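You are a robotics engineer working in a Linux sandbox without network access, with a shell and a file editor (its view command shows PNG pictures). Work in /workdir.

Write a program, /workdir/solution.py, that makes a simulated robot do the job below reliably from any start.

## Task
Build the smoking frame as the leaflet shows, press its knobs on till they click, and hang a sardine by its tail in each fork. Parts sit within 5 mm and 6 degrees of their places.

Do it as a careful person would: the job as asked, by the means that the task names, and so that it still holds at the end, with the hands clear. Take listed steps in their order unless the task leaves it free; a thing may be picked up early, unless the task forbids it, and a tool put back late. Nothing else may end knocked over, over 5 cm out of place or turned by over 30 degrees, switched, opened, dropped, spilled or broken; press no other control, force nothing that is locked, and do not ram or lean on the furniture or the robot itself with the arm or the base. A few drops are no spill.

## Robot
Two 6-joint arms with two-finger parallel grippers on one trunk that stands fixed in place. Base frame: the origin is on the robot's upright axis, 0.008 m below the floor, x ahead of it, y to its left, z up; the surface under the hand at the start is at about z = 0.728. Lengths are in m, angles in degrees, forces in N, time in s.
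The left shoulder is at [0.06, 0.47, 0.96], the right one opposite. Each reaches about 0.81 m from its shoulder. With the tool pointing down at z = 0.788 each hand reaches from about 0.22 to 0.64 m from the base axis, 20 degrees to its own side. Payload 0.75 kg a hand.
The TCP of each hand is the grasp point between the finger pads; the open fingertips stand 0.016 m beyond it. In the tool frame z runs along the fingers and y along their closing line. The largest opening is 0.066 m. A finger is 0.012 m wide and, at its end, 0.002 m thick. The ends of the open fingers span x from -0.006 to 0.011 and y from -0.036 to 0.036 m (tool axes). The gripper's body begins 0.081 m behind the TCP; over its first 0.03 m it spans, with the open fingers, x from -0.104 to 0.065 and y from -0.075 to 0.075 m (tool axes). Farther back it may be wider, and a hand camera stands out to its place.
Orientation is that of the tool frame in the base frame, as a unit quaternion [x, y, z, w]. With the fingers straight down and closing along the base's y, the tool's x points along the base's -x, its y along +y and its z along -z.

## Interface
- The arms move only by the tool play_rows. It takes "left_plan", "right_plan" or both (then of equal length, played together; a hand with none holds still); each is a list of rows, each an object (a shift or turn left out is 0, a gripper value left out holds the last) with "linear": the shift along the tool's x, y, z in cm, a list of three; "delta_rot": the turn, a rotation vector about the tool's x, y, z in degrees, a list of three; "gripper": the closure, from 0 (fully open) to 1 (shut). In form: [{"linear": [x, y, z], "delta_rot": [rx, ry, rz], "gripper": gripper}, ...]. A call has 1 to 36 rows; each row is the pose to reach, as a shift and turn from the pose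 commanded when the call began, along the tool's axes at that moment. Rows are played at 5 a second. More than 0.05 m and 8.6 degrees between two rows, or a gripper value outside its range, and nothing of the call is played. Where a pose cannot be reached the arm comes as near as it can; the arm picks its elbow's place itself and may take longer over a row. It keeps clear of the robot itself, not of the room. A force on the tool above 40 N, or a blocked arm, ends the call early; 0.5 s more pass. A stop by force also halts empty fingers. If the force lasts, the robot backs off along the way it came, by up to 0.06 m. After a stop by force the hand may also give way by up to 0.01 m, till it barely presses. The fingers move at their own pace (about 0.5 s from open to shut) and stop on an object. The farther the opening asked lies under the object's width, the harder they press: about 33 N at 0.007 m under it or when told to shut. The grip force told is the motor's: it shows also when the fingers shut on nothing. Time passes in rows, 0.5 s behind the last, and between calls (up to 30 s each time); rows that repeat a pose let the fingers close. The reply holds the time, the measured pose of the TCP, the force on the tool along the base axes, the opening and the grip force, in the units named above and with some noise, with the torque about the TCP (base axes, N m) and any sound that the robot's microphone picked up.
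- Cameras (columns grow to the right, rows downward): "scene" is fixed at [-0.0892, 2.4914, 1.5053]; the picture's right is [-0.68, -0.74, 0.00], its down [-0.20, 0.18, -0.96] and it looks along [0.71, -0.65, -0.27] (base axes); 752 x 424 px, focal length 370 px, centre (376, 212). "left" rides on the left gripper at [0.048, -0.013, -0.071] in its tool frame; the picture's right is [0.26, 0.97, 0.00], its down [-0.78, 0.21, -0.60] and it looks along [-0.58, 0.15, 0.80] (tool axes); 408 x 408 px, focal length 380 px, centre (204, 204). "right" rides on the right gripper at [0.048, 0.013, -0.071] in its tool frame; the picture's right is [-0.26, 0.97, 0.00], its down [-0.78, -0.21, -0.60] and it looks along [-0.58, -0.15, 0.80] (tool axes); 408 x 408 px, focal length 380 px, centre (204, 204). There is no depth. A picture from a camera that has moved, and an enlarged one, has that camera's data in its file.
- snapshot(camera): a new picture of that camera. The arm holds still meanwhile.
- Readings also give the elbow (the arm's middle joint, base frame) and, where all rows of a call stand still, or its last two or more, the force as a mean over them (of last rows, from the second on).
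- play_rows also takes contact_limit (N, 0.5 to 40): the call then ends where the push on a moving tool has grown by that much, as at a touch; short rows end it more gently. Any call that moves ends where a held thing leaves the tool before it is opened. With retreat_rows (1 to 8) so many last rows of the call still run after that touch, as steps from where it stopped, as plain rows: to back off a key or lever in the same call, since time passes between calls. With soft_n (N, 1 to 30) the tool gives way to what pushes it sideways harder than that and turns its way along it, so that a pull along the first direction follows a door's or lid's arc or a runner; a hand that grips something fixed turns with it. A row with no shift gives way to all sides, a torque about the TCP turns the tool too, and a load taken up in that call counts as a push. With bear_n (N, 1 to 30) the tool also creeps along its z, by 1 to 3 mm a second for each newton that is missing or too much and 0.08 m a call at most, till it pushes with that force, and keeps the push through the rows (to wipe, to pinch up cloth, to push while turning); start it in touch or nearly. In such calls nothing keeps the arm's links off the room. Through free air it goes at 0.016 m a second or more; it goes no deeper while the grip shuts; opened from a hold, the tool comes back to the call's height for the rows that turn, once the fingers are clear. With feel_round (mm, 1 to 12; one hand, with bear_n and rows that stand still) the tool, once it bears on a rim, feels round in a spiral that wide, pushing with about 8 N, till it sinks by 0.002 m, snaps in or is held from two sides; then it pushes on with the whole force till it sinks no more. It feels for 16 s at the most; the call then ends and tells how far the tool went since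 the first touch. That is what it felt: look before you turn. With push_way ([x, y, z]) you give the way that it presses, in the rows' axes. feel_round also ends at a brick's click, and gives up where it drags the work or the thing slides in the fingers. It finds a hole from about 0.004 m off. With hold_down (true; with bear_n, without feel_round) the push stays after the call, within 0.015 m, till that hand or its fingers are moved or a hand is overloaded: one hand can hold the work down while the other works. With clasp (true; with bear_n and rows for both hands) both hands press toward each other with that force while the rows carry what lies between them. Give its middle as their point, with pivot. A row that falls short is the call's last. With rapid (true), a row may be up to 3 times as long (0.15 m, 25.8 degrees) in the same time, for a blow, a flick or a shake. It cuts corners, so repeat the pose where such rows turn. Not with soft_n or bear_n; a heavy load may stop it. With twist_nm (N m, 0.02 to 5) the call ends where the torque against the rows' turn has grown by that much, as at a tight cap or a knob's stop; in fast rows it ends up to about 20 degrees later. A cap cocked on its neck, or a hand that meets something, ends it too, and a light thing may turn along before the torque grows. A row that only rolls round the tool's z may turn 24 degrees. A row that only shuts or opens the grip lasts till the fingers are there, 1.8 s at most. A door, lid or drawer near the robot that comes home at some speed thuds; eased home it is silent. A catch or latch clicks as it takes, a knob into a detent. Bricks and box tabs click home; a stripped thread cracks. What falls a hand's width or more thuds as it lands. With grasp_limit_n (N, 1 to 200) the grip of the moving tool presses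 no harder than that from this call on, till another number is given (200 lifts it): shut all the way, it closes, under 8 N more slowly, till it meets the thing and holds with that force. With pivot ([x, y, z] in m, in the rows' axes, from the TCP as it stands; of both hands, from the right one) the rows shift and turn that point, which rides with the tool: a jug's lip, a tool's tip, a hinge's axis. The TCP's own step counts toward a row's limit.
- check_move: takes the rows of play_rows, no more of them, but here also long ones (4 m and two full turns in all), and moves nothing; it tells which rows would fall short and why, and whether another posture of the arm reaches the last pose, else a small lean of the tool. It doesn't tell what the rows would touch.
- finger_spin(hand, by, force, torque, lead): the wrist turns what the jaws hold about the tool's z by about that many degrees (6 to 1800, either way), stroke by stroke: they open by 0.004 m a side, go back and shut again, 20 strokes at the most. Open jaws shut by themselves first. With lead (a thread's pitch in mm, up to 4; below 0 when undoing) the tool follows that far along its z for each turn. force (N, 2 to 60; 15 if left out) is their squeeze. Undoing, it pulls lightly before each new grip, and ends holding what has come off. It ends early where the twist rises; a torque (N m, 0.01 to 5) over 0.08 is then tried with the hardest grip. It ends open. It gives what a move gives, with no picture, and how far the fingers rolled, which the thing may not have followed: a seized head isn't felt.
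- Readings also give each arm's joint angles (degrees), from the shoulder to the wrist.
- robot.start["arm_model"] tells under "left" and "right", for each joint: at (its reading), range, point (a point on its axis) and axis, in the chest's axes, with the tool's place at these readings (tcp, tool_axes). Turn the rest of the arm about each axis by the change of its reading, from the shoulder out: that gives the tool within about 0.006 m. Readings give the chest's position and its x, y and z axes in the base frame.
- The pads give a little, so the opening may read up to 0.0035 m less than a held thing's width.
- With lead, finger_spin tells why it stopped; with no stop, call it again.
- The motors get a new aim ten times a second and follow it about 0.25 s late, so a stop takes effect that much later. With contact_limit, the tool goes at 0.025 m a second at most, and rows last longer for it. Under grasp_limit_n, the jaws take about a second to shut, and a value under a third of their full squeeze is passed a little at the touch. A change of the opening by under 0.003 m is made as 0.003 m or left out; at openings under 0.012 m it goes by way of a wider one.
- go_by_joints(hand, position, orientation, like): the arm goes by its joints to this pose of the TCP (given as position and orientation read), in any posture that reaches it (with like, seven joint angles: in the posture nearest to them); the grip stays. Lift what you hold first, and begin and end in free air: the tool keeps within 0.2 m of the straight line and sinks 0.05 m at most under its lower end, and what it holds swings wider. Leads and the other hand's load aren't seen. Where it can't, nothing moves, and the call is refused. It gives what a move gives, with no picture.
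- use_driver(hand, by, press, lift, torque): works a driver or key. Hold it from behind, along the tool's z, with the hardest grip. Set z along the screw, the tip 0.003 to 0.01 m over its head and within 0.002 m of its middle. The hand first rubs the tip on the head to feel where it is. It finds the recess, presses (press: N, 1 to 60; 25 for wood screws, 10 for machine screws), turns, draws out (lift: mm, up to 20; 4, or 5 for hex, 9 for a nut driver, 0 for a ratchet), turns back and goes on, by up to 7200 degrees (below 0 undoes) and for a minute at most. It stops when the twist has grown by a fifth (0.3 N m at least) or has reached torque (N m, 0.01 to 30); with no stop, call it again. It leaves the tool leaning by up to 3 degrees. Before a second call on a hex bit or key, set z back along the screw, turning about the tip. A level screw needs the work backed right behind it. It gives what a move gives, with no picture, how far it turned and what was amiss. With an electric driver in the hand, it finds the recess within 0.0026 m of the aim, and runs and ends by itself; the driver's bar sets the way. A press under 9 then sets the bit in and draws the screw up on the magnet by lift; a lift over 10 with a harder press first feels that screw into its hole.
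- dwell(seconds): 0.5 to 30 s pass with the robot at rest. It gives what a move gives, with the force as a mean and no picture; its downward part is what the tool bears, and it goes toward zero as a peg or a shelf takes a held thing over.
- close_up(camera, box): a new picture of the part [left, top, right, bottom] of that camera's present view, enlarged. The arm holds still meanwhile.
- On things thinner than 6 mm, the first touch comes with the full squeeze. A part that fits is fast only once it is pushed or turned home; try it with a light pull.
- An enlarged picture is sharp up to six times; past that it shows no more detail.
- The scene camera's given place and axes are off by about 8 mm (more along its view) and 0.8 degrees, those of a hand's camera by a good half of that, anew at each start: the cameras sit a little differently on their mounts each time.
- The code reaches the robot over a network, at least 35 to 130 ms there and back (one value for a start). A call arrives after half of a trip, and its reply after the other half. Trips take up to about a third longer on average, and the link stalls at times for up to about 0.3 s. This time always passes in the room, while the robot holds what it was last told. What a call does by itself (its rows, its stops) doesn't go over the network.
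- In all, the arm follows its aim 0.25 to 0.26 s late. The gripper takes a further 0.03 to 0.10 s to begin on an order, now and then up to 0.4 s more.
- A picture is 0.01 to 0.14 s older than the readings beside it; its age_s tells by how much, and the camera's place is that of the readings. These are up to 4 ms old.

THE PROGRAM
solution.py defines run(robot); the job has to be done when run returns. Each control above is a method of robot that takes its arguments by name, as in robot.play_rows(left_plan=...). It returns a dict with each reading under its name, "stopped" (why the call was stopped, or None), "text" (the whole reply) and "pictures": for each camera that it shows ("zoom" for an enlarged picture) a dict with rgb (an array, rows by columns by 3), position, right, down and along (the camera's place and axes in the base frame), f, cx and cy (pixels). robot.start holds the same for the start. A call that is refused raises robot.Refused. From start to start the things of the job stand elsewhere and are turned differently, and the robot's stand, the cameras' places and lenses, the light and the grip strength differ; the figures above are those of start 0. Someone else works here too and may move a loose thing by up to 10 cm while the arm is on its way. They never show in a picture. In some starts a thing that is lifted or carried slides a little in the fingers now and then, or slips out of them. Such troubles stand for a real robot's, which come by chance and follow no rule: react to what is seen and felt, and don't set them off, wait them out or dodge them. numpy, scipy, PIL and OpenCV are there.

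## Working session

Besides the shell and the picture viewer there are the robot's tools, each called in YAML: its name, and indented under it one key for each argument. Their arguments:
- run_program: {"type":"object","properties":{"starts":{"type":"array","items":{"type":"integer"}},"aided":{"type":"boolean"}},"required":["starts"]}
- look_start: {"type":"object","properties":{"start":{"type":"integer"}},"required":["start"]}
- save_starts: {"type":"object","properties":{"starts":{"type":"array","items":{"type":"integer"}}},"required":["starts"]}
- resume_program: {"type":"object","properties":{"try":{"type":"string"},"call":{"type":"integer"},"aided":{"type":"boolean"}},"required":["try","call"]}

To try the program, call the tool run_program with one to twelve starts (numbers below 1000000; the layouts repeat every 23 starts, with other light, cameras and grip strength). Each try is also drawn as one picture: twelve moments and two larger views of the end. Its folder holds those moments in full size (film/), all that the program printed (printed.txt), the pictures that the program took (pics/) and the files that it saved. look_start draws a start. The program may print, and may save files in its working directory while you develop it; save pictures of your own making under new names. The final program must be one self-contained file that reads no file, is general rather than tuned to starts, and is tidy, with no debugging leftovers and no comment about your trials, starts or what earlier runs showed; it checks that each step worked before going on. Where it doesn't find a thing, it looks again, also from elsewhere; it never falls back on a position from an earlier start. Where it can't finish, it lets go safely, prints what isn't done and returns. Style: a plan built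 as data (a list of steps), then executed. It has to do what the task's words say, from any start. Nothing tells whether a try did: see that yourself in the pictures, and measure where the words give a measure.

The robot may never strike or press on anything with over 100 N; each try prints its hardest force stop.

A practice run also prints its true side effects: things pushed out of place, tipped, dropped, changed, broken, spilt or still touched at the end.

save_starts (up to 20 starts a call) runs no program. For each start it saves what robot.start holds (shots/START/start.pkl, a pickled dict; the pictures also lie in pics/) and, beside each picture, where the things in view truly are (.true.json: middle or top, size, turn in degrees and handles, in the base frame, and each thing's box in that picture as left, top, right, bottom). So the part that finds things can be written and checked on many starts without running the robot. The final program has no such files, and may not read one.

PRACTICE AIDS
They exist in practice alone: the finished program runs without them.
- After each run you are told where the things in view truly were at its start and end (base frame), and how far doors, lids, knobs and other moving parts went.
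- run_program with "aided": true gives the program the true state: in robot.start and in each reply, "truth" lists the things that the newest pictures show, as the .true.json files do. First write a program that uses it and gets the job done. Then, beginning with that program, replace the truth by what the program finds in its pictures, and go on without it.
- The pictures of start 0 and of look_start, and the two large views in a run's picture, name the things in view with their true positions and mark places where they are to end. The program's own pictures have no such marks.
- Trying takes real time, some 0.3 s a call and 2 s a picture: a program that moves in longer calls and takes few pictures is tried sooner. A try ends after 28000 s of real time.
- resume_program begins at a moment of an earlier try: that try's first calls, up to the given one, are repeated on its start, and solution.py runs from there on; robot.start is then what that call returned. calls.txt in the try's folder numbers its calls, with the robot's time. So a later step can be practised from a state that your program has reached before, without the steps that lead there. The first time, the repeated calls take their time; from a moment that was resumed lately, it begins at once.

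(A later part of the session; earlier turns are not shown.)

```bash
cd /workdir && cat src/f_survey.py
```

```text
# ---------------------------------------------------------------------------
# Looking: calibration of both arms on the frame's base, and finding the things
# ---------------------------------------------------------------------------

def greenness(rgb):
    """1 on the table's green mat, 0 on grey, white and black things."""
    r, g, b = np.moveaxis(rgb, -1, 0)
    return np.clip(((2 * g - r - b) / (r + g + b + 20) - 0.08) / 0.1, 0, 1)


def sharpness(lens, camera, points):
    """How well a camera sees these points on the table, from 0 to 1."""
    rays = camera[:3, 3] - points
    over_trunk = points[..., 0] + rays[..., 0] * (Room.TRUNK_TOP - points[..., 2]) / rays[..., 2] > Room.TRUNK_FRONT
    steep_and_near = np.clip(rays[..., 2] / norm(rays), 0, 1) * np.minimum(0.42 / norm(rays), 1)
    return lens.shows(apply(inv(camera), points)) * over_trunk * steep_and_near ** 2


class Chart:
    """A grid on the table, onto which pictures are projected."""

    WAYS = np.array([(math.cos(k * math.pi / 12), math.sin(k * math.pi / 12), 0) for k in range(12)])

    def __init__(self, low, high, cell):
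        self.low, self.cell = vec(*low), cell
        self.xy = np.stack(np.meshgrid(*(np.arange(a, b, cell) for a, b in zip(low, high)), indexing="ij"), -1)

    def points(self, z):
        return np.dstack([self.xy, np.full(self.xy.shape[:2], z)])

    def distances(self, blocks, z):
        return np.array([distances(blocks, row) for row in self.points(z)])

    def at(self, values, xy):
        """The values of the cells nearest to these points."""
        cells = np.clip(np.round((xy - self.low) / self.cell).astype(int), 0, np.subtract(values.shape, 1))
        return values[cells[..., 0], cells[..., 1]]

    def plain(self, pictures, z):
        """On a plane, 1 where something covers the mat, -1 where the mat shows and 0 where unseen."""
        points, total, weights = self.points(z), 0, 1e-3
        for p in pictures:
            weight = sharpness(p, p.camera, points)
            total, weights = total + weight * (1 - 2 * greenness(p.sample(p.project(points)))), weights + weight
        return (total / weights).astype(np.float32)

    def patches(self, plain, half_size, count):
        """The places and turns of the likeliest rectangles of this size that have mat round them."""
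        reach = math.ceil((norm(half_size) + 0.03) / self.cell)
        grid = np.stack(np.meshgrid(*[np.arange(-reach, reach + 1) * self.cell] * 2, indexing="ij"), -1)
        yaws, scores = np.arange(0, 180, 4) * DEG, []
        for yaw in yaws:
            out = (np.abs(grid @ rot(EZ * yaw)[:2, :2]) - half_size).max(2) / MM
            inner, outer = out < -3, (out > 6) & (out < 26)
            kernel = (inner / inner.sum() - outer / outer.sum()).astype(np.float32)
            scores.append(cv2.filter2D(plain, -1, kernel, borderType=cv2.BORDER_CONSTANT))
        return [(x, y, yaw) for _, x, y, yaw in self.peaks(np.max(scores, 0), yaws[np.argmax(scores, 0)], 0.06, count)]

    def peaks(self, scores, yaws, apart, count):
        """The highest scores, each with its place and its turn."""
        tops = np.argwhere(scores >= ndimage.maximum_filter(scores, 2 * round(apart / self.cell) + 1))
        tops = tops[np.argsort(-scores[tuple(tops.T)])[:count]]
        return [(scores[i, j], *self.xy[i, j], yaws[i, j]) for i, j in tops]

    def matches(self, pictures, kind, rest, allowed, count):
        """The likeliest poses of a thing that rests so, turned, on an allowed cell."""
        eye = apply(inv(rest), 9 * EZ)
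        points, steps = kind.shape.outline(eye)
        length = norm((steps @ rest[:3, :3].T)[:, :2]) * ~kind.shape.hides(eye, points)
        heights = apply(rest, points)[:, 2]
        length *= np.abs(heights - np.median(heights[length > 0])) < 0.012
        keep = np.searchsorted(np.cumsum(length), (np.arange(90) + 0.5) / 90 * length.sum())
        points, steps = apply(rest, points[keep]), steps[keep] @ rest[:3, :3].T
        inside = np.resize(apply(rest, kind.balls[:, :3]), (25, 3))
        z, radius = np.percentile(points[:, 2], 70), norm(points[:, :2]).max()
        edges, pad = self.edges(pictures, z), math.ceil(radius / self.cell) + 1
        layers = np.pad([*(edges - 0.6 * edges.mean(0)), 0.5 * self.plain(pictures, z)], ((0, 0), (pad, pad), (pad, pad)))
        rows, columns = self.xy.shape[:2]
        best, yaws = np.full((2, rows, columns), -1e9, np.float32)
        for yaw in np.arange(0, 2 * math.pi, 1.3 * self.cell / radius):
            ways = np.round((np.arctan2(steps[:, 1], steps[:, 0]) + yaw) * 12 / math.pi).astype(int) % 12
            cells = np.round(np.vstack([points, inside]) @ rot(-EZ * yaw) / self.cell).astype(int) + pad
            total = np.zeros_like(best)
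            for (i, j, _), k in itertools.zip_longest(cells, ways, fillvalue=12):
                total += layers[k, i:i + rows, j:j + columns]
            yaws[total > best] = yaw
            best = np.maximum(best, total)
        return [flat_pose(x, y, 0, yaw) @ rest for _, x, y, yaw in self.peaks(best - 100 * ~allowed, yaws, 0.012, count)]

    def edges(self, pictures, z):
        """For twelve ways on a plane, how much the pictures agree that an edge runs that way through each cell."""
        points = self.points(z)
        total, weights = np.zeros((12,) + points.shape[:2], np.float32), 0.15
        for p in pictures:
            weight = sharpness(p, p.camera, points)
            cells = np.nonzero(weight > 0.1)
            seen = apply(inv(p.camera), points[cells]).astype(np.float32)
            if len(seen):
                maps = p.edge_maps(max(1, round(0.7 * self.cell * p.f / np.median(seen[:, 2]))))
                u, v = (p.pixels(seen) + 0.5).astype(int).T
                for k, way in enumerate(self.WAYS @ p.camera[:3, :3]):
                    du, dv = (way[:2] - seen[:, :2] * (way[2] / seen[:, 2:])).T
                    across = np.round(np.arctan2(-du, dv) * (12 / math.pi)).astype(int) % 12
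                    total[k][cells] += weight[cells] * maps[across, v, u]
                weights = weights + weight * (weight > 0.1)
        return (total / weights).astype(np.float32)


class Lookout:
    PARKED = vec(-15, -35, 95, 0, 95, 0) * DEG
    JITTER = np.repeat((0.2 * MM, 0.04 * DEG), 3)
    VIEWS = 10

    def __init__(self, robot):
        self.robot = robot
        self.arms = [Arm(robot, "left"), Arm(robot, "right")]
        self.room = Room(self.arms)
        self.rng = np.random.default_rng(1)
        self.album = [arm.lens for arm in self.arms]

    def travel(self, arm, goal, insist=True):
        """Take the arm to a posture through free air; if need be, an idle other arm makes way."""
        way, other = Route(self.room, arm, goal).find(), self.room.other(arm)
        if way is None and insist and not other.bound_for:
            self.park(other, False)
            way = Route(self.room, arm, goal).find()
        if way is None:
            raise Trouble(f"no free way for the {arm.side} arm")
        arm.go(way, None if arm.held else arm.OPEN)

    def park(self, arm, insist=True):
        if np.abs(arm.q - self.PARKED).max() > 10 * DEG:
            self.travel(arm, self.PARKED, insist)

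    def viewpoints(self, arm, target, distances, steepest=90, flattest=40, count=150):
        """Free postures from which the camera sees the target above the fingers."""
        gauge, found = self.room.gauge(arm, floor=Room.CLUTTER), []
        for _ in range(count * 25):
            rise = math.asin(self.rng.uniform(math.sin(flattest * DEG), math.sin(steepest * DEG)))
            back = rot(EZ * self.rng.uniform(0, 2 * math.pi)) @ vec(math.cos(rise), 0, math.sin(rise))
            R = axes_zy(-back, self.rng.normal(size=3)) @ rot(-EX * 9 * DEG)
            tool = pose(target + back * self.rng.uniform(*distances), R) @ inv(arm.mount())
            for q in arm.kin.solutions(tool, 10 * DEG):
                if abs(q[4]) > 22 * DEG and abs(q[3]) < 110 * DEG and arm.steady(q) and gauge(self.room.balls(arm, q, arm.OPEN)).min() > 0.05:
                    found.append(q)
            if len(found) >= count:
                break
        return found

    def fit_fingers(self, arm):
        """Find how the camera sits on its mount from where the fingers show."""
        pictures = [p for p in self.album if p.arm is arm]

        def sightings(shift):
            return [Sighting(p, FINGERS[side], lambda x, p=p, side=side: arm.finger_place(side, p.width, x + shift))
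                    for p in pictures for side in FINGERS]

        for p in pictures:
            p.screens = []
        rim = np.array([(x, side * y, z) for side in (1, -1) for x, y, z in FINGER_INSIDE + FINGER_OUTSIDE]) * MM
        rim[:, 1] += np.repeat((0.5, -0.5), len(rim) // 2) * pictures[0].width
        sign = np.tile([1] * len(FINGER_INSIDE) + [-1] * len(FINGER_OUTSIDE), 2)
        light = np.log(np.max([p.smooth.max(2) for p in pictures], 0) + 10).clip(0, 4.7)
        shifts = np.array(list(itertools.product(np.arange(-14, 14.1, 1.0), repeat=3))) * MM
        pixels = pictures[0].pixels(apply(inv(arm.stated_mount), rim - shifts[:, None]))
        shift = np.r_[shifts[np.argmin(pictures[0].sample(pixels, light) @ sign)], 0, 0, 0]
        x, _ = refine(sightings(shift), np.zeros(6), arm.DOUBT[:6] * (1, 1, 1, 0.2, 0.2, 0.2), (6, 4, 2.5, 1.5, 1))
        arm.errors[:6] = x + shift
        for p in pictures:
            arm.register(p)

    def fit_base(self, picture, guess, reach):
        """The base as this picture alone shows it, looked for within reach pixels of the guess."""
        start, fits = inv(picture.camera) @ guess, []
        for roll in np.arange(-(reach // 15), reach // 15 + 1) * 2.5 * DEG:
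            T = pose(rotation=rot(unit(start[:3, 3]) * roll)) @ start
            shift, _ = slide([Sighting(picture, BASE.shape, lambda x: T)], None, reach)
            T = pose(rotation=picture.swing(T[:3, 3], shift)) @ T
            fit = Sighting(picture, BASE.shape, lambda x, T=T: T @ twist(x))
            fit.x, _ = refine([fit], np.zeros(6), np.repeat((0.01, 0.04), 3) * min(1, reach / 20),
                              (4, 2.5, 1.5, 1.0, 0.7)[2 * (reach < 6):])
            fit.agreed = fit.support(fit.x, 0.7)
            fit.score = fit.agreed.sum() / (len(fit.agreed) + 40)
            fit.found = picture.camera @ fit.place(fit.x)
            fits.append(fit)
        return max(fits, key=lambda fit: fit.score)

    def spot_base(self, picture):
        """The best fit of the base among the plate-sized patches on the mat in one picture."""
        chart = Chart((0.15, -1.0), (1.0, 1.0), 0.005)
        plain = chart.plain([picture], self.room.table + PLATE_TOP * MM)
        fits = [self.fit_base(picture, flat_pose(x, y, self.room.table, yaw + flip), 15)
                for x, y, yaw in chart.patches(plain, vec(0.21, 0.055), 3) for flip in (0, math.pi)]
        return max(fits, key=lambda fit: fit.score)

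    @staticmethod
    def discord(fit):
        """A function that tells, in six sigmas, how far errors and a base's place are from a fit."""
        p, use = fit.picture, np.flatnonzero(fit.agreed > 0.4)[::2]
        T = fit.place(fit.x)
        lands = p.pixels(apply(T, fit.points[use]))

        def misses(S):
            return ((p.pixels(apply(S, fit.points[use])) - lands) * fit.normal[use]).sum(1)
        ways, rates, _ = np.linalg.svd(slopes(lambda x: misses(twist(x) @ T), np.zeros(6), Lookout.JITTER), full_matrices=False)
        weights = (ways / np.hypot(rates, 1.0)).T
        return lambda x: weights @ misses(inv(p.arm.camera(p.motors, x[:-4])) @ flat_pose(*x[-4:]))

    def unknowns(self, arm):
        """Where the arm's errors and the base's place stand among all unknowns."""
        n = len(Arm.DOUBT)
        return np.r_[np.arange(n) + n * self.arms.index(arm), np.arange(4) + 2 * n]

    def adjust(self, fits, base):
        """Solve for both arms' errors and the base's place; returns it and the remaining doubt."""
        doubt = np.r_[Arm.DOUBT, Arm.DOUBT, 0.05, 0.05, 0.015, 0.2]
        guess = np.r_[np.zeros(len(doubt) - 4), base[:2, 3], self.room.table, yaw_of(base)]
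        x = np.r_[self.arms[0].errors, self.arms[1].errors, base[:3, 3], yaw_of(base)]
        tips = np.array([(4, 33, 15), (4, -33, 15)]) * MM
        terms = [(fit.picture.arm, self.discord(fit)) for fit in fits]
        terms += [(arm, lambda x, arm=arm: (apply(arm.mount(x) @ inv(arm.seen_mount), tips) - tips).ravel() / (0.3 * MM))
                  for arm in self.arms]
        for _ in range(6):
            rates = [slopes(term, x[self.unknowns(arm)], doubt[self.unknowns(arm)]) for arm, term in terms]
            misses = [term(x[self.unknowns(arm)]) for arm, term in terms]
            step = None
            for _ in range(6):
                H, g = np.eye(len(x)), (guess - x) / doubt
                for (arm, _), J, miss in zip(terms, rates, misses):
                    index = self.unknowns(arm)
                    trust = 1 if step is None else 1 / (1 + np.mean((miss + J @ step[index]) ** 2) / 4)
                    H[np.ix_(index, index)] += trust * J.T @ J
                    g[index] -= trust * J.T @ miss
                step = np.linalg.solve(H, g)
            x = x + step * doubt
            if np.abs(step).max() < 0.3:
                break
        self.misses = [np.sqrt(np.mean(term(x[self.unknowns(arm)]) ** 2)) for arm, term in terms]  # DEBUG
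        for arm in self.arms:
            arm.learn(x[self.unknowns(arm)][:-4])
        for picture in self.album:
            picture.arm.register(picture)
        return flat_pose(*x[-4:]), np.linalg.inv(H) * np.outer(doubt, doubt)

    def telling_view(self, arm, candidates, base, covariance):
        """The candidate posture whose picture of the base is least foreseeable, and by how many pixels."""
        index = self.unknowns(arm)
        spread = np.linalg.cholesky(covariance[np.ix_(index, index)])
        x, zero = np.r_[arm.errors, base[:3, 3], yaw_of(base)], np.zeros(len(index))
        lens, rated = arm.lens, []
        for k in self.rng.permutation(len(candidates))[:40]:
            q = candidates[k]

            def pixels(y):
                e = x + spread @ y
                return lens.pixels(apply(inv(arm.camera(q - x[6:12], e[:-4])) @ flat_pose(*e[-4:]), BASE.balls[:, :3])).ravel()
            J = slopes(pixels, zero, zero + 1)
            blur = math.sqrt(np.mean(np.sum(J ** 2, 1)))
            gain = np.linalg.slogdet(np.eye(len(J)) + J @ J.T / 0.4 ** 2)[1]
            rated.append((gain - 0.4 * np.abs(q - arm.q).max(), k, blur))
        _, k, blur = max(rated)
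        return candidates.pop(k), blur

    def find_base(self):
        """Look over the table from above till a picture shows the base well."""
        fits = []
        for y in (0.12, 0.4, -0.1, 0.25):
            for arm in self.arms:
                side = np.sign(arm.kin.shoulder[1])
                eye = vec(0.27, side * max(y, 0.2), self.room.table + 0.48)
                view = vec(0.56, side * y, self.room.table) - eye
                tool = pose(eye, axes_zy(view, EX) @ rot(-EX * 7 * DEG)) @ inv(arm.mount())
                self.travel(arm, arm.kin.nearest(tool, self.PARKED))
                self.album.append(arm.snapshot())
                self.fit_fingers(arm)
                fits.append(self.spot_base(self.album[-1]))
            best = max(fits, key=lambda fit: fit.score)
            if best.score > 0.55:
                break
        if best.score < 0.4:
            raise Trouble("the frame's base is not to be seen")
        return best

    def calibrate(self):
        """Look at the base from many postures, which shows the arms' errors and the table's height."""
        fits = [self.find_base()]
        for arm in self.arms:
            arm.seen_mount = arm.mount()
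        base, covariance = self.adjust(fits, flat_pose(*fits[0].found[:2, 3], self.room.table, yaw_of(fits[0].found)))
        for arm in sorted(self.arms, key=lambda a: a is not fits[0].picture.arm):
            self.park(self.room.other(arm))
            far = max(0.6, norm(base[:3, 3] - arm.kin.shoulder) - 0.25)
            candidates = self.viewpoints(arm, base[:3, 3], (0.3, far), flattest=20, count=300)
            candidates.sort(key=lambda q: -min(6, arm.lens.shows(apply(inv(arm.kin.forward(q) @ arm.mount()) @ base, BASE.balls[:, :3])).sum()))
            del candidates[120:]
            for _ in range(min(self.VIEWS, len(candidates))):
                q, blur = self.telling_view(arm, candidates, base, covariance)
                try:
                    self.travel(arm, q)
                except Trouble:
                    continue
                self.album.append(arm.snapshot())
                fit = self.fit_base(self.album[-1], base, int(np.clip(3 * blur, 8, 75)))
                if fit.score > 0.45:
                    fits.append(fit)
                    base, covariance = self.adjust(fits, base)
            self.fit_fingers(arm)
            arm.seen_mount = arm.mount()
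            base, covariance = self.adjust(fits, base)
        fits = [self.fit_base(picture, base, 4) for picture in self.album[2:]]
        fits = [fit for fit in fits if fit.score > 0.45]
        base, _ = self.adjust(fits, base)
        print(np.round(self.misses, 1), base[:3, 3], yaw_of(base) / DEG)
        self.room.table = base[2, 3]
        return base

    def sweep(self, points, views):
        """Take pictures till these points on the table are each seen well two or three times."""
        wanted, pictures = np.full(len(points), 2.2), []
        for arm in self.arms:
            other = self.room.other(arm)
            own = (norm(points - arm.kin.shoulder) < norm(points - other.kin.shoulder)) | bool(other.held)
            if arm.held or not (wanted * own).any():
                continue
            self.park(other)
            targets = points[self.rng.choice(np.flatnonzero(own), 30)]
            postures = [q for target in targets for q in self.viewpoints(arm, target, (0.33, 0.6), flattest=42, count=6)]
            seen = np.array([sharpness(arm.lens, arm.kin.forward(q) @ arm.mount(), points) for q in postures])
            for _ in range(min(len(postures), math.ceil(views * own.mean()))):
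                gains = np.minimum(seen, wanted) @ (wanted * (0.4 + own))
                k = np.argmax(gains / (1 + 0.08 * np.abs(np.array(postures) - arm.q).max(1)))
                if gains[k] < 0.02 * len(points):
                    break
                with contextlib.suppress(Trouble):
                    self.travel(arm, postures[k])
                    pictures.append(arm.snapshot())
                    wanted = np.maximum(wanted - seen[k], 0)
                seen[k] = 0
        return pictures
```

```bash
cd /workdir && cat src/g_eyes.py src/h_steps.py
```

```text
class Eyes(Lookout):
    """Close looks at things that are known roughly."""

    def screens(self, arm, without=()):
        """The shapes, with their poses, that may hide something from this arm's camera."""
        other = self.room.other(arm)
        fingers = [(FINGERS[side], other.tool @ pose((0, side * other.width / 2, 0))) for side in FINGERS]
        things = [(t.kind.shape, t.pose) for t in self.room.things if t not in without and t.kind.shape.solids]
        return [(HAND, other.tool)] + fingers + things

    def stands(self, arm, subjects, spots, rises, used):
        """Two postures, other than the used ones, from which the camera sees the spots from ways well apart."""
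        middles = np.array([spot.mean(0) for spot in spots])
        probes, owners = [], []
        for thing, spot in itertools.product(subjects, spots):
            points = apply(thing.pose, thing.kind.shape.outline(apply(inv(thing.pose), arm.kin.shoulder))[0])
            points = points[norm(points - spot.mean(0)) < 0.6 * norm(spot - spot.mean(0)).max()]
            if len(points):
                probes.append(self.rng.choice(points, 20))
                owners += [thing] * 20
        probes, target, other = np.vstack(probes), middles.mean(0), self.room.other(arm)
        screens = [(shape, inv(T), np.array([T is not thing.pose for thing in owners])) for shape, T in self.screens(arm)]
        links = self.room.balls(other, other.q, other.width)[len(Room.GRIPPER):]

        def merit(camera):
            eye = camera[:3, 3]
            hidden = ~arm.lens.shows(apply(inv(camera), probes))
            hidden |= (cdist(np.linspace(eye, target, 20), links[:, :3]) < links[:, 3] + 0.01).any()
            for shape, T, foreign in screens:
                hidden |= shape.hides(apply(T, eye), apply(T, probes), MM) & foreign
            hidden = hidden.reshape(-1, 20).mean(1)
            framed = arm.lens.shows(apply(inv(camera), np.vstack(spots))).mean()
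            rise = np.arcsin(unit(eye - middles)[:, 2]) / DEG
            astray = np.abs(rise - np.clip(rise, *rises)).max() / 15
            return 2 * framed - 3 * (hidden.mean() + hidden.max()) - 2 * norm(eye - middles).max() - astray

        far = max(0.55, norm(target - arm.kin.shoulder) - 0.3)
        postures = [arm.q] * int(arm.steady(arm.q)) + self.viewpoints(arm, target, (0.2, far), rises[1], rises[0], 120)
        if not postures:
            raise Trouble(f"the {arm.side} arm has nowhere to look from")
        cameras, postures = np.array([arm.kin.forward(q) @ arm.mount() for q in postures]), np.array(postures)
        merits = np.array([merit(camera) for camera in cameras])
        for picture in used:
            merits -= 0.5 * np.exp(-(norm(cameras[:, :3, 3] - picture.camera[:3, 3]) / 0.08) ** 2)
        ways = unit(cameras[:, :3, 3] - middles[:, None])
        apart = np.sqrt(np.clip(1 - (ways @ ways.transpose(0, 2, 1)) ** 2, 0, 0.75)).min(0)
        first = merits - 0.25 * np.abs(postures - arm.q).max(1)
        pairs = first[:, None] + merits + 4 * apart - 0.25 * cdist(postures, postures, "chebyshev")
        return list(postures[list(np.unravel_index(pairs.argmax(), pairs.shape))])

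    def photograph(self, arm, subjects, spots, rises, used=()):
        """A close picture of each spot from each of two new stands."""
        for attempt in range(3):
            pictures = []
            try:
                for q in self.stands(arm, subjects, spots, rises, used):
                    if np.abs(q - arm.q).max() > DEG:
                        self.travel(arm, q)
                    pictures += [arm.close_up(spot) for spot in spots]
                return pictures
            except Trouble:
                if attempt == 2:
                    raise

    def measure(self, pictures, thing, frame, sigma, least=0.45, keep=False):
        """Fit a thing to pictures, within about sigma in a frame, and update its pose unless that is to be kept."""
        screens = self.screens(pictures[0].arm, thing.members)
        fit = Fit(thing.kind.shape, pictures, thing.pose, frame, sigma, screens)
        if fit.score < 0.6:
            wide = Fit(thing.kind.shape, pictures, thing.pose, frame, np.minimum(5 * vec(*sigma), 20), screens)
            fit = wide if wide.score > max(fit.score + 0.1, 0.45) else fit
        if fit.score < least:
            raise Lost(thing)
        if not keep:
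            thing.pose = fit.pose
        return fit


class Finder(Eyes):
    """Finds things whose places are not known."""

    # How many there are of each kind, and how high above the table they are kept (mm).
    STOCK = {BOARD: (2, 0), BAR: (1, 14), TROUGH: (2, 0), SARDINE: (6, 5), CRADLE: (2, 0), POST: (2, 10), KNOB: (2, 0)}
    MAT = vec(600, 350)   # half its size

    def mark_out(self, pictures):
        """Find the mat and the leaflet's stand on it; whatever lies well beyond the mat is kept clear of."""
        room, chart = self.room, Chart((0.15, -1.1), (1.1, 1.1), 0.005)
        plain = chart.plain(pictures, room.table)
        green = ndimage.binary_opening(plain < -0.5, iterations=3)
        (x, y, yaw), = chart.patches(green.astype(np.float32), self.MAT * MM, 1)
        green &= chart.distances(bundle([block(flat_pose(x, y, 0, yaw), (*-self.MAT, -1), (*self.MAT, 1))]), 0) < 0.04
        centre, size, angle = cv2.minAreaRect(chart.xy[green].astype(np.float32))
        mat, half = flat_pose(*centre, room.table, angle * DEG), vec(*size) / 2 / MM
        room.mat = bundle([block(mat, (*-half, -999), (*half, 999))])
        (_, right), (far, left) = chart.xy[green].min(0) / MM - 100, chart.xy[green].max(0) / MM + 100
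        room.unknown = room.unseen(left, 2000) + room.unseen(-2000, right) + room.unseen(right, left, far)
        plain[chart.distances(room.mat, room.table) > 0] = -1
        plain[chart.distances(bundle(room.all(BASE)[0].blocks()), room.table) < 0.01] = -1
        (x, y, yaw), = chart.patches(np.sign(plain - 0.8), vec(0.21, 0.095), 1)
        room.things.append(Thing(LEAFLET, flat_pose(x, y, room.table, yaw)))

    def examine(self, kind, where, pictures, without):
        """The score of a thing near this pose in the pictures, and the thing; a slim one is tried both ways round."""
        middle = Thing(kind, where).middle
        views = sorted(pictures, key=lambda p: -sharpness(p, p.camera, apply(where, kind.balls[:, :3])).mean())[:5]
        screens = [(t.kind.shape, t.pose) for t in self.room.things if t.kind.shape.solids and t not in without]
        fits = []
        for turn in (0, math.pi) if kind in (POST, SARDINE) else (0,):
            guess, sigma = turned(where, EZ * turn, middle), (4, 4, 4) + kind.sway
            if kind is SARDINE and any(board.covers(apply(guess, -0.02 * EX)) for board in self.room.all(BOARD)):
                guess, sigma = flat_pose(*guess[:2, 3], self.room.table + 19 * MM, yaw_of(guess)), (4, 4, 0.5, 1, 0.5, 3)
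            fits.append(Fit(kind.shape, views, guess, pose(middle, guess[:3, :3]), sigma, screens))
        best = max(fits, key=lambda fit: fit.score)
        return best.score, Thing(kind, best.pose)

    def inspect(self, thing, without):
        """Close pictures of a doubtful thing."""
        arm = min(self.arms, key=lambda arm: norm(arm.kin.shoulder - thing.middle) + bool(arm.held))
        self.park(self.room.other(arm))
        return self.photograph(arm, [thing], [thing.extent()], (45, 90))

    def search(self, kind, rests, chart, pictures, count, least, without=(), anywhere=False):
        """Up to so many things of a kind, not known yet, that rest so above the table and have the least score."""
        room = self.room
        rivals = [t for t in room.things if t not in without and (t.kind not in (BOARD, CRADLE, REST) or t.kind is kind)]
        allowed = chart.distances(room.mat, room.table) < -0.012
        if not anywhere:
            allowed &= chart.distances(bundle(b for t in rivals for b in t.blocks()), room.table + 0.007) > 0.012
        guesses = [where for rest in rests for where in chart.matches(pictures, kind, shifted(rest, room.table * EZ), allowed, count + 2)]
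        if kind is POST:
            guesses += [cradle.pose @ offset(x, 0, 10) @ POST.rests[0] for cradle in room.all(CRADLE) for x in both_ways(12.5)]
        found, spare_looks = [], 2
        for score, thing in sorted((self.examine(kind, where, pictures, without) for where in guesses), key=lambda pair: -pair[0]):
            inside = np.mean(distances(bundle(b for t in rivals + found for b in t.blocks()), thing.balls()[:, :3]) < 0)
            if score > 0.35: print('   ', kind.name, round(score, 2), round(inside, 2), thing.middle)  # DEBUG
            if score > 0.25 and inside < 0.2 and len(found) < count and spare_looks:
                if score < 0.55:
                    with contextlib.suppress(Trouble):
                        score, thing = self.examine(kind, thing.pose, self.inspect(thing, without), without)
                    print('     inspected', round(score, 2), thing.middle)  # DEBUG
                if score > least:
                    found.append(thing)
                else:
                    spare_looks -= 1
        return found

    def take_stock(self, chart, pictures, least):
        """Add the things that the pictures show; True if none is missing."""
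        room = self.room
        for kind, (count, height) in self.STOCK.items():
            if len(room.all(kind)) < count:
                room.things += self.search(kind, [offset(z=height) @ kind.rests[0]], chart, pictures, count - len(room.all(kind)), least)
        for bar in room.all(BAR)[len(room.all(REST)):]:
            room.things.append(Thing(REST, flat_pose(*bar.pose[:2, 3], room.table, yaw_of(bar.pose))))
        return all(len(room.all(kind)) == count for kind, (count, _) in self.STOCK.items())

    def complete(self, pictures=()):
        """Find all that is still unknown on the table, with new looks for what is missing."""
        room, pictures = self.room, list(pictures)
        middle = room.all(BASE)[0].pose[1, 3]
        low, high = (0.2, middle - 0.68), (0.88, middle + 0.68)
        for least in (0.5, 0.46, 0.42):
            pictures += self.sweep(Chart(low, high, 0.03).points(room.table).reshape(-1, 3), 18)
            if room.mat is None:
                self.mark_out(pictures)
            if self.take_stock(Chart(low, high, 0.003), pictures, least):
                break

    def survey(self):
        """Calibrate the arms and find everything; returns the frame's base."""
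        base = Thing(BASE, self.calibrate())
        self.room.things.append(base)
        self.complete(self.album[2:])
        self.album.clear()
        return base

    def relocate(self, thing):
        """Look for a thing round where it was last, farther and farther out."""
        room, kind = self.room, thing.kind
        rests = [offset(z=height) @ rest for height in sorted({0, self.STOCK.get(kind, (1, 0))[1]}) for rest in kind.rests]
        reach = np.ptp(thing.extent(0), axis=0).max() / 2
        for radius, views, least in ((0.11, 5, 0.52), (0.25, 9, 0.48), (1.2, 20, 0.44)):
            low = np.maximum(thing.middle[:2] - radius - reach, (0.18, -0.9))
            high = np.minimum(thing.middle[:2] + radius + reach, (1.0, 1.0))
            points = Chart(low, high, 0.03).points(room.table).reshape(-1, 3)
            pictures = self.sweep(points[(distances(room.mat, points) < 0) & (cdist(points[:, :2], thing.balls()[:, :2]).min(1) < radius)], views)
            found = self.search(kind, rests, Chart(low, high, 0.003), pictures, 1, least, thing.members, anywhere=radius < 1)
            if found:
                thing.pose = found[0].pose
                return
        raise Lost(thing)


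# ---------------------------------------------------------------------------
# The steps of the job: where each thing goes, by which ways, and what is looked at
# ---------------------------------------------------------------------------

class Way:
    """A thing's poses, measured from its place.

    The entry leads to the three poses of the core: the thing is looked at in the first, aimed finely
    in the second, and is in its place in the third. The close eases it into the pose in which it is let go.
    """

    def __init__(self, core, cost=0.0, entry=(), close=()):
        self.entry, self.core, self.close, self.cost = entry, core, close, cost
        self.path = [*entry, *core, *close]


def hanging_ways(hanging):
    """A sardine's ways into a fork: from the fork's side, or tail first through the frame and back."""
    ways = []
    for turn, yaw in itertools.product(SARDINE.turns, both_ways(0, 12)):
        def poses(*points):
            return [offset(y=y, z=z) @ spin(EZ, yaw) @ spin(EX, pitch) @ hanging @ turn for y, z, pitch in points]
        close = poses((0, 3.5, 0), (0, 0.5, 0))
        ways.append(Way(poses((-51, 6, 0), (-42, 6, 0), (-4, 3.5, 0)), (yaw / 12) ** 2, close=close))
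        ways += [Way(poses((-51, 6, pitch), (-42, 6, pitch), (-8, 4, pitch / 2)), (yaw / 12) ** 2 + pitch / 25,
                     poses((110, -10, pitch), (70, z, pitch), (y, z, pitch)), close)
                 for y, z, pitch in ((-37, -37, 22), (-30, -34, 34), (-23, -31, 44))]
    return ways


class Step:
    """One thing brought to its place, x millimetres along the frame."""

    action = "bring"
    kind = None
    tip = (0, 0, 0)               # the thing's point that has to meet its place
    slack = (0.8, 0.8, 1.8)       # how finely that point is aimed, mm
    twist_slack = (0.7, 0.7, 5)   # and the thing's turn, degrees
    upright = np.eye(4)           # its pose in its place
    play = (2, 2, 3, 2, 2, 0)     # how far it is likely to settle from that, mm and degrees
    allowed = (3.5, 3.5, 3.5, 4, 4, 4)   # and how far it may
    slip = (3, 1.5, 2, 1.5, 3, 1.5)      # how far it is likely to be off in the hand
    rises = (10, 45)              # how steeply the other hand looks down on it, degrees
    ways = []

    def __init__(self, frame, x=0):
        self.frame, self.x = frame, x
        self.thing, self.watcher, self.done, self.tries = None, None, False, 0

    def __str__(self):
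        return f"the {self.kind.name} at {self.x:+.0f} mm along the frame"

    def mates(self):
        """The parts that the thing goes into or onto."""
        return [self.frame.base] + self.frame.parts(TROUGH)

    def sight_place(self, measure):
        """Measure the place and tie the pictures' cameras to it."""
        self.frame.sight(measure, [self.frame.base], self.place(), (2.5, 2.5, 2, 0, 0, 0.2))

    def seat(self, thing):
        """The pose that the thing has in its place, turned as nearly as it is now."""
        return min((self.place() @ self.upright @ turn for turn in self.kind.turns), key=lambda T: gap(T, thing.pose)[1])


class StandPost(Step):
    kind = POST
    ways = [Way([offset(z=z) @ turn for z in (46, 33, 3)]) for turn in SPINS]

    def place(self):
        return self.frame.base.pose @ offset(self.x, SOCKET_Y, PLATE_TOP)

    def spots(self, post):
        return [self.frame.base.around(self.x, SOCKET_Y, SOCKET_TOP, 55), post.around(0, 0, COLLAR, 50)]


class LayTrough(Step):
    kind = TROUGH
    slack, twist_slack, rises = (1.2, 1.2, 2), (1.5, 1.0, 0.8), (30, 70)
    play, allowed = (2, 2, 2, 3, 1.5, 1.5), (4.2, 4.2, 2.6, 4, 1.8, 4)
    ways = [Way([offset(y=25 * np.sign(tilt), z=z) @ spin(EX, -tilt) @ offset(y=-25 * np.sign(tilt)) @ turn
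                 for z in (32, 9, 1.5)], abs(tilt) / 6) for turn in SPINS[::9] for tilt in both_ways(0, 6, 12, 18, 24)]

    def place(self):
        return self.frame.base.pose @ offset(self.x, SEAT_Y, PLATE_TOP)

    def spots(self, trough):
        return [trough.around(x, 0, 12, 70) for x in (-60, 60)]


class LayBar(Step):
    kind = BAR
    twist_slack, rises = (1.0, 0.45, 0.3), (20, 60)
    play, allowed = (1, 1, 3, 3, 0.8, 0.3), (3.5, 3.5, 3.5, 10, 1.2, 1.2)
    ways = [Way([offset(z=z) for z in (40, 29, 3)])]

    def mates(self):
        return self.frame.parts(POST)

    def place(self):
        a, b = (self.frame.part(POST, x) for x in both_ways(SOCKET_X))
        a, b = (post.point(0, 0, POST_LENGTH) - EZ * (POST_LENGTH - COLLAR) * MM for post in (a, b))
        return flat_pose(*(a + b) / 2, math.atan2(*(b - a)[1::-1]))

    def spots(self, bar):
        return [post.around(0, 0, POST_LENGTH, 50) for post in self.mates()]

    def sight_place(self, measure):
        for post in self.mates():
            measure(post, post.pose, (0.7, 0.7, 1.5, 0.8, 0.8, 0)).anchor(post.pose)


class SetKnob(Step):
    kind = KNOB
    rises = (0, 30)
    upright = offset(z=3)
    play, allowed = (1, 1, 3, 3, 3, 0), (3.5, 3.5, 8, 10, 10, 4)
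    ways = [Way([offset(z=z) @ turn for z in (30, 20, 7)]) for turn in SPINS]

    def mates(self):
        return [self.frame.part(POST, self.x), self.frame.part(BAR)]

    def place(self):
        return self.frame.part(POST, self.x).pose @ offset(z=COLLAR + BAR_HEIGHT)

    def spots(self, knob):
        return [self.frame.part(POST, self.x).around(0, 0, POST_LENGTH, 55)]

    def sight_place(self, measure):
        self.frame.sight(measure, self.mates(), self.place(), (2, 2, 1.5, 0.3, 0.3, 0.3))
        with contextlib.suppress(Lost):
            measure(self.frame.part(POST, self.x), self.place(), (0.5, 0.5, 0.3, 0.1, 0.1, 0))


class PressKnob(Step):
    action = "press"
    force = None   # at which it clicked

    def __str__(self):
        return f"the press on the knob at {self.x:+.0f} mm along the frame"


class HangSardine(Step):
    kind = SARDINE
    tip = (NECK, 0, 0)
    slack, twist_slack, rises = (1, 2, 1.5), (3, 3, 4), (18, 55)
    upright = pose(rotation=axes_zy(EY, EX)) @ offset(-NECK)
    play, allowed = (1.5, 6, 2, 3, 3, 8), (6, 31, 7, 20, 20, 45)
    slip = (3, 1.5, 2, 6, 4, 5)
    ways = hanging_ways(upright)

    def mates(self):
        return self.frame.parts(BAR)

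    def place(self):
        return self.frame.part(BAR).pose @ offset(self.x, -15, 1)

    def spots(self, sardine):
        fork = self.frame.part(BAR).around(self.x, -30, 5, 60)
        return [np.vstack([sardine.around(NECK + 8, 0, 0, 60), fork]), sardine.around(-65, 0, 0, 65)]

    def sight_place(self, measure):
        self.frame.sight(measure, self.mates(), self.place(), (2, 2.5, 1.5, 1.5, 0.3, 0.4))


class Review(Step):
    action = "review"

    def __str__(self):
        return "the last look at the sardines"


PLAN = ([(StandPost, x) for x in both_ways(SOCKET_X)]
        + [(LayTrough, x) for x in both_ways(SEAT_X)]
        + [(LayBar, 0)]
        + [(SetKnob, x) for x in both_ways(SOCKET_X)]
        + [(PressKnob, x) for x in both_ways(SOCKET_X)]
        + [(HangSardine, x) for x in sorted(FORKS, key=abs, reverse=True)]
        + [(Review, 0)])


class Frame:
    """The smoking frame, as far as it is built."""

    def __init__(self):
        self.base = None
        self.steps = [step(self, x) for step, x in PLAN]

    def open_steps(self):
        return [step for step in self.steps if not step.done]

    def reopen(self, *sorts):
        for step in self.steps:
            step.done = step.done and not isinstance(step, sorts)

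    def whole(self):
        return [self.base] + [step.thing for step in self.steps if step.thing]

    def group(self, parts):
        """Some parts as one rigid thing, in the base's frame."""
        group = Thing(copy.copy(BASE), self.base.pose)
        group.kind.shape, group.members = Shape(), parts
        for part in parts:
            group.kind.shape.add(part.kind.shape, inv(group.pose) @ part.pose)
        return group

    def move(self, where, parts):
        """Take note that these parts have moved as the base would by going there."""
        change = where @ inv(self.base.pose)
        for part in parts:
            part.pose = change @ part.pose

    def sight(self, measure, parts, about, sigma):
        """Measure the frame, or its swaying top, by some parts, and tie the pictures' cameras to them."""
        try:
            fit = measure(self.group(parts), about, sigma)
        except Lost:
            raise Lost(self.base) from None
        where = between(self.base.pose, fit.pose, 0.5 if norm(fit.x[:3]) < 5 * MM else 1)
        self.move(where, [part for part in self.whole() if self.base in parts or part.kind not in (BASE, TROUGH)])
        fit.anchor(where)

    def parts(self, kind):
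        return [step.thing for step in self.steps if step.kind is kind and step.thing]

    def part(self, kind, x=0):
        return next(step.thing for step in self.steps if step.kind is kind and step.x == x)
```

```bash
cd /workdir && cat src/i_plan.py
```

```text
# ---------------------------------------------------------------------------
# Choosing the arm, the grip and the way for a step
# ---------------------------------------------------------------------------

Option = collections.namedtuple("Option", "cost postures way")
Choice = collections.namedtuple("Choice", "cost arm thing grip pick put", defaults=[None])
BACK_OFF = offset(z=-60)


def lifted(tool):
    """The tool's poses that lift a thing clear."""
    return [shifted(tool, 0.025 * EZ), shifted(tool @ BACK_OFF, 0.025 * EZ)]


class Planner:
    FOOTING = 0.17   # how far from its middle the base rubs on the mat

    def __init__(self, room):
        self.room, self.rng = room, np.random.default_rng(2)
        self.whim = 0   # chance added to costs, so that a step that failed is tried in another way

    @staticmethod
    def strain(arm, q, margin):
        """How ill a posture suits fine work."""
        return ((20 * DEG / q[4]) ** 6 + (32 * DEG / (q[2] - arm.kin.crank)) ** 4
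                + (2 * margin / arm.kin.slack(q)) ** 2 + 2 * (not arm.steady(q)))

    def rate(self, arm, tools, opening, gauge, way=None, margin=4 * DEG):
        """The best postures that take the tool through these poses, or None."""
        options = []
        for q in arm.kin.solutions(tools[0], margin):
            run = [q]
            for T in tools[1:]:
                q = arm.kin.nearest(T, q, margin)
                if q is None or np.abs(q - run[-1]).max() > 50 * DEG or q[4] * run[0][4] < 0:
                    break
                run.append(q)
            else:
                options.append(Option(max(self.strain(arm, q, margin) for q in run) + 0.1 * (q[3] ** 2 + q[5] ** 2), run, way))
        best = min(options, key=lambda option: option.cost, default=None)
        if best is None or best.cost > 15:
            return None
        balls = np.vstack([self.room.balls(arm, q, opening) for q in best.postures])
        swelling = (gauge(balls) / balls[:, 3]).min()
        if swelling < 0.15:
            return None
        return best._replace(cost=best.cost + 5 * max(1 - swelling, 0) ** 2 + self.whim * self.rng.random())

    def lift(self, arm, where, grip, gauge):
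        """How the arm takes a thing up from this pose with a grip, or lays it down there; None if it can't."""
        tool = where @ grip.tool
        if tool[2, 2] > -0.45 or abs(tool[2, 1]) > 0.7:
            return None
        option = self.rate(arm, [tool @ BACK_OFF, tool] + lifted(tool), grip.opening, gauge, where)
        return option and option._replace(cost=option.cost + grip.cost + 6 * tool[2, 1] ** 2)

    def picks(self, arm, thing):
        """For each grip with which the arm can take the thing up, how."""
        gauge = self.room.gauge(without=[thing])
        options = {k: self.lift(arm, thing.pose, grip, gauge) for k, grip in enumerate(thing.kind.grips)}
        return {k: option for k, option in options.items() if option}

    def putting(self, arm, step):
        """A function that tells how the arm can put a thing in its place with a grip, if it can."""
        place, gauge, known = step.place(), self.room.gauge(without=[arm.held]), {}

        def best(grip, ways=step.ways):
            options = []
            for way in ways:
                tools = [place @ T @ grip.tool for T in way.path]
                key = (tools[0].round(4) + 0.0).tobytes()
                if key not in known:
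                    known[key] = self.rate(arm, tools + [tools[-1] @ BACK_OFF], grip.opening, gauge)
                if known[key]:
                    options.append(known[key]._replace(cost=known[key].cost + way.cost, way=way))
            return min(options, key=lambda option: option.cost, default=None)
        return best

    def table(self, steps, things):
        """For each step and each thing, the best choice or None."""
        choices = [[[] for _ in things] for _ in steps]
        for arm in self.room.arms:
            picks = [self.picks(arm, thing) for thing in things]
            for step, row in zip(steps, choices):
                putting = self.putting(arm, step)
                puts = {k: putting(step.kind.grips[k]) for k in set().union(*picks)}
                for thing, options, cell in zip(things, picks, row):
                    cell += [Choice(pick.cost + puts[k].cost, arm, thing, step.kind.grips[k], pick, puts[k])
                             for k, pick in options.items() if puts[k]]
        return [[min(cell, key=lambda choice: choice.cost, default=None) for cell in row] for row in choices]

    def match(self, steps, things):
        """Share the things out among the steps; for each step, its thing and the choice, if there is one."""
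        table = self.table(steps[:len(things)], things)
        _, order = optimize.linear_sum_assignment([[choice.cost if choice else 100 for choice in row] for row in table])
        return [(step, things[k], row[k]) for step, row, k in zip(steps, table, order)]

    def puts(self, step):
        """The cost, the arm and the grip of each way to put a thing in its place, the best one first."""
        return sorted(((put.cost + grip.cost, arm, grip) for arm in self.room.arms
                       for grip, put in zip(step.kind.grips, map(self.putting(arm, step), step.kind.grips)) if put),
                      key=lambda way: way[0])

    def pressing(self, knob):
        """How to bring shut fingers over a knob."""
        gauge, choices = self.room.gauge(), []
        for arm, grip in itertools.product(self.room.arms, knob_presses()):
            option = self.rate(arm, [knob.pose @ grip.tool @ BACK_OFF, knob.pose @ grip.tool], 0, gauge)
            if option:
                choices.append(Choice(option.cost + grip.cost, arm, knob, grip, option))
        if not choices:
            raise Trouble("no hand reaches the knob")
        return min(choices, key=lambda choice: choice.cost)

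    def roundabout(self, step, things, limit):
        """How to take up one of the things so that it can be handed over for the step, or None."""
        for thing in things:
            holds = [Choice(pick.cost, arm, thing, thing.kind.grips[k], pick)
                     for arm in self.room.arms for k, pick in self.picks(arm, thing).items()]
            if holds and (relay := self.relay(step, holds, limit)):
                return relay[0]
        return None

    def tracks(self, parts, point):
        """The ways, as poses a centimetre apart, on which the first of some joined parts slides when this point of it is drawn."""
        thing = parts[0]
        blocks = self.room.blocks(parts + self.room.all(BOARD) * (thing.kind is SARDINE))
        rim = thing.kind.shape.outline(apply(inv(thing.pose), 9 * EZ))[0][::12]
        least = np.minimum(distances(blocks, apply(thing.pose, rim)) - MM, 8 * MM)
        for heading in SPINS:
            track, pull = [thing.pose], 0.01 * heading[:3, 0]
            while len(track) < 18:
                across = np.cross(EZ, track[-1][:3, :3] @ point)
                turn = across @ pull / (across @ across + self.FOOTING ** 2) if thing.kind is BASE else 0
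                where = shifted(turned(track[-1], EZ * turn, apply(track[-1], point)), pull)
                points = apply(where, rim)
                if np.any(distances(blocks, points) < least) or distances(self.room.mat, points).max() > 0:
                    break
                track = track + [where]
                if len(track) > 3 and len(track) % 2 == 0:
                    yield track

    def drag(self, parts, fault):
        """How to slide some joined parts so that the fault of the first one's pose gets much smaller, or None."""
        thing, best, tracks = parts[0], None, {}
        rise = (self.room.table + 0.03 - thing.pose[2, 3]) * EZ * (thing.kind is SARDINE)
        rate = functools.partial(self.rate, margin=1.5 * DEG)
        for part, arm in itertools.product(parts, self.room.arms):
            gauge, free = self.room.gauge(without=[part]), self.room.gauge(without=parts)
            for grip in part.kind.handles if part is thing or part.kind is POST else ():
                tool = part.pose @ grip.tool
                start = tool[2, 2] < -0.4 and rate(arm, [tool @ BACK_OFF, tool], grip.opening, gauge)
                if not start:
                    continue
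                local = inv(thing.pose) @ tool
                point = tuple(apply(local, vec(2.5, 0, 9) * MM).round(2) * (thing.kind is BASE))
                if point not in tracks:
                    tracks[point] = sorted(((fault(track[-1]) + len(track) / 5, track) for track in self.tracks(parts, point)
                                            if fault(track[-1]) < fault(thing.pose) - 3), key=lambda pair: pair[0])
                for cost, track in tracks[point]:
                    if best and cost + grip.cost + start.cost > best.cost:
                        break
                    tools = [shifted(where @ local, rise) for where in track]
                    option = rate(arm, [tool @ BACK_OFF] + tools[1::2] + [tools[-1] @ BACK_OFF], grip.opening, free)
                    cost += grip.cost + max(start.cost, option.cost) if option else math.inf
                    if cost < (best.cost if best else math.inf):
                        best = Choice(cost, arm, part, grip, option._replace(way=[inv(tool) @ T for T in tools]))
        return best

    def draw_nearer(self, things):
        """How to slide the nearest of these things toward a hand that can't take it up where it lies, or None."""
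        shoulders, boards = [arm.kin.shoulder for arm in self.room.arms], self.room.all(BOARD)
        for thing in sorted(things, key=lambda thing: cdist([thing.middle], shoulders).min()):
            tools = np.array([grip.tool for grip in thing.kind.grips if (thing.pose @ grip.tool)[2, 2] < -0.8]).reshape(-1, 4, 4)
            wrists = tools[:, :3, 3] - tools[:, :3, 2] * self.room.arms[0].kin.hand

            def fault(where):
                astride = any(len({board.covers(point) for point in apply(where, [-0.07 * EX, 0.03 * EX, *(0.015 * EY, -0.015 * EY) - 0.02 * EX])}) > 1
                              for board in boards)
                return 200 * max(cdist(apply(where, wrists), shoulders).min(initial=1) - 0.55, 0) + 6 * astride
            if choice := self.drag([thing], fault):
                return choice
        return None

    def bring_round(self, frame):
        """How to slide the frame nearer, and to lie across the way ahead with its forks toward the robot if they nearly are."""
        base = frame.base
        ends = vec((SOCKET_X, 0, 0), (-SOCKET_X, 0, 0)) * MM
        goal = apply(flat_pose(0.44, *base.pose[1:3, 3], math.pi / 2 * np.sign(base.pose[1, 0] - 0.6)), ends)
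        return self.drag(frame.whole(), lambda where: 200 * norm(((apply(where, ends) - goal) * (1, 0.5, 0)).ravel()))

    def landings(self, thing):
        """Poses in which the thing can be laid on the mat with room round it, the nearer ones first."""
        room, rng, chart = self.room, np.random.default_rng(3), Chart((0.1, -1.1), (1.1, 1.1), 0.005)
        free = np.minimum(chart.distances(room.blocks([thing]), room.table + 0.01), -chart.distances(room.mat, room.table) - 0.01)
        spots = rng.uniform((0.25, -0.7, 0), (0.75, 0.7, 2 * math.pi), (60000, 3))
        found = []
        for rest in thing.kind.rests[:2]:
            x, y, _, radius = thing.balls(rest).T
            balls = (spots[:, :1] + 1j * spots[:, 1:2]) + (x + 1j * y) * np.exp(1j * spots[:, 2:])
            fits = spots[(chart.at(free, np.dstack([balls.real, balls.imag])) - radius).min(1) > 0.015]
            _, unlike = np.unique((fits / (0.03, 0.04, 20 * DEG)).round(), axis=0, return_index=True)
            found += [flat_pose(x, y, room.table, yaw) @ rest for x, y, yaw in fits[unlike]]
        return sorted(found, key=lambda where: norm(where[:2, 3] - (0.3, 0)) + 0.15 * rng.random())

    def relay(self, step, holds, limit=math.inf):
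        """The best of these holds on a thing and how to lay it down, for a hand to put it in its place at less than the limit; or None."""
        thing, found = holds[0].thing, []
        gauge = self.room.gauge(without=[thing])
        onward = [way for way in self.puts(step) if way[0] < limit]
        holds = sorted(holds, key=lambda hold: hold.cost)
        for where in self.landings(thing) if onward else []:
            ups = ((cost, self.lift(arm, where, grip, gauge)) for cost, arm, grip in onward)
            up = next((2 * cost + option.cost for cost, option in ups if option), None)
            for hold in holds if up else []:
                turn = min(step.kind.turns, key=lambda T: (where @ T @ hold.grip.tool)[2, 2])
                down = self.lift(hold.arm, where @ turn, hold.grip, gauge)
                if down:
                    found.append((hold.cost + down.cost + up, hold, down))
                    break
            if len(found) >= 25:
                break
        return min(found, key=lambda way: way[0])[1:] if found else None
```

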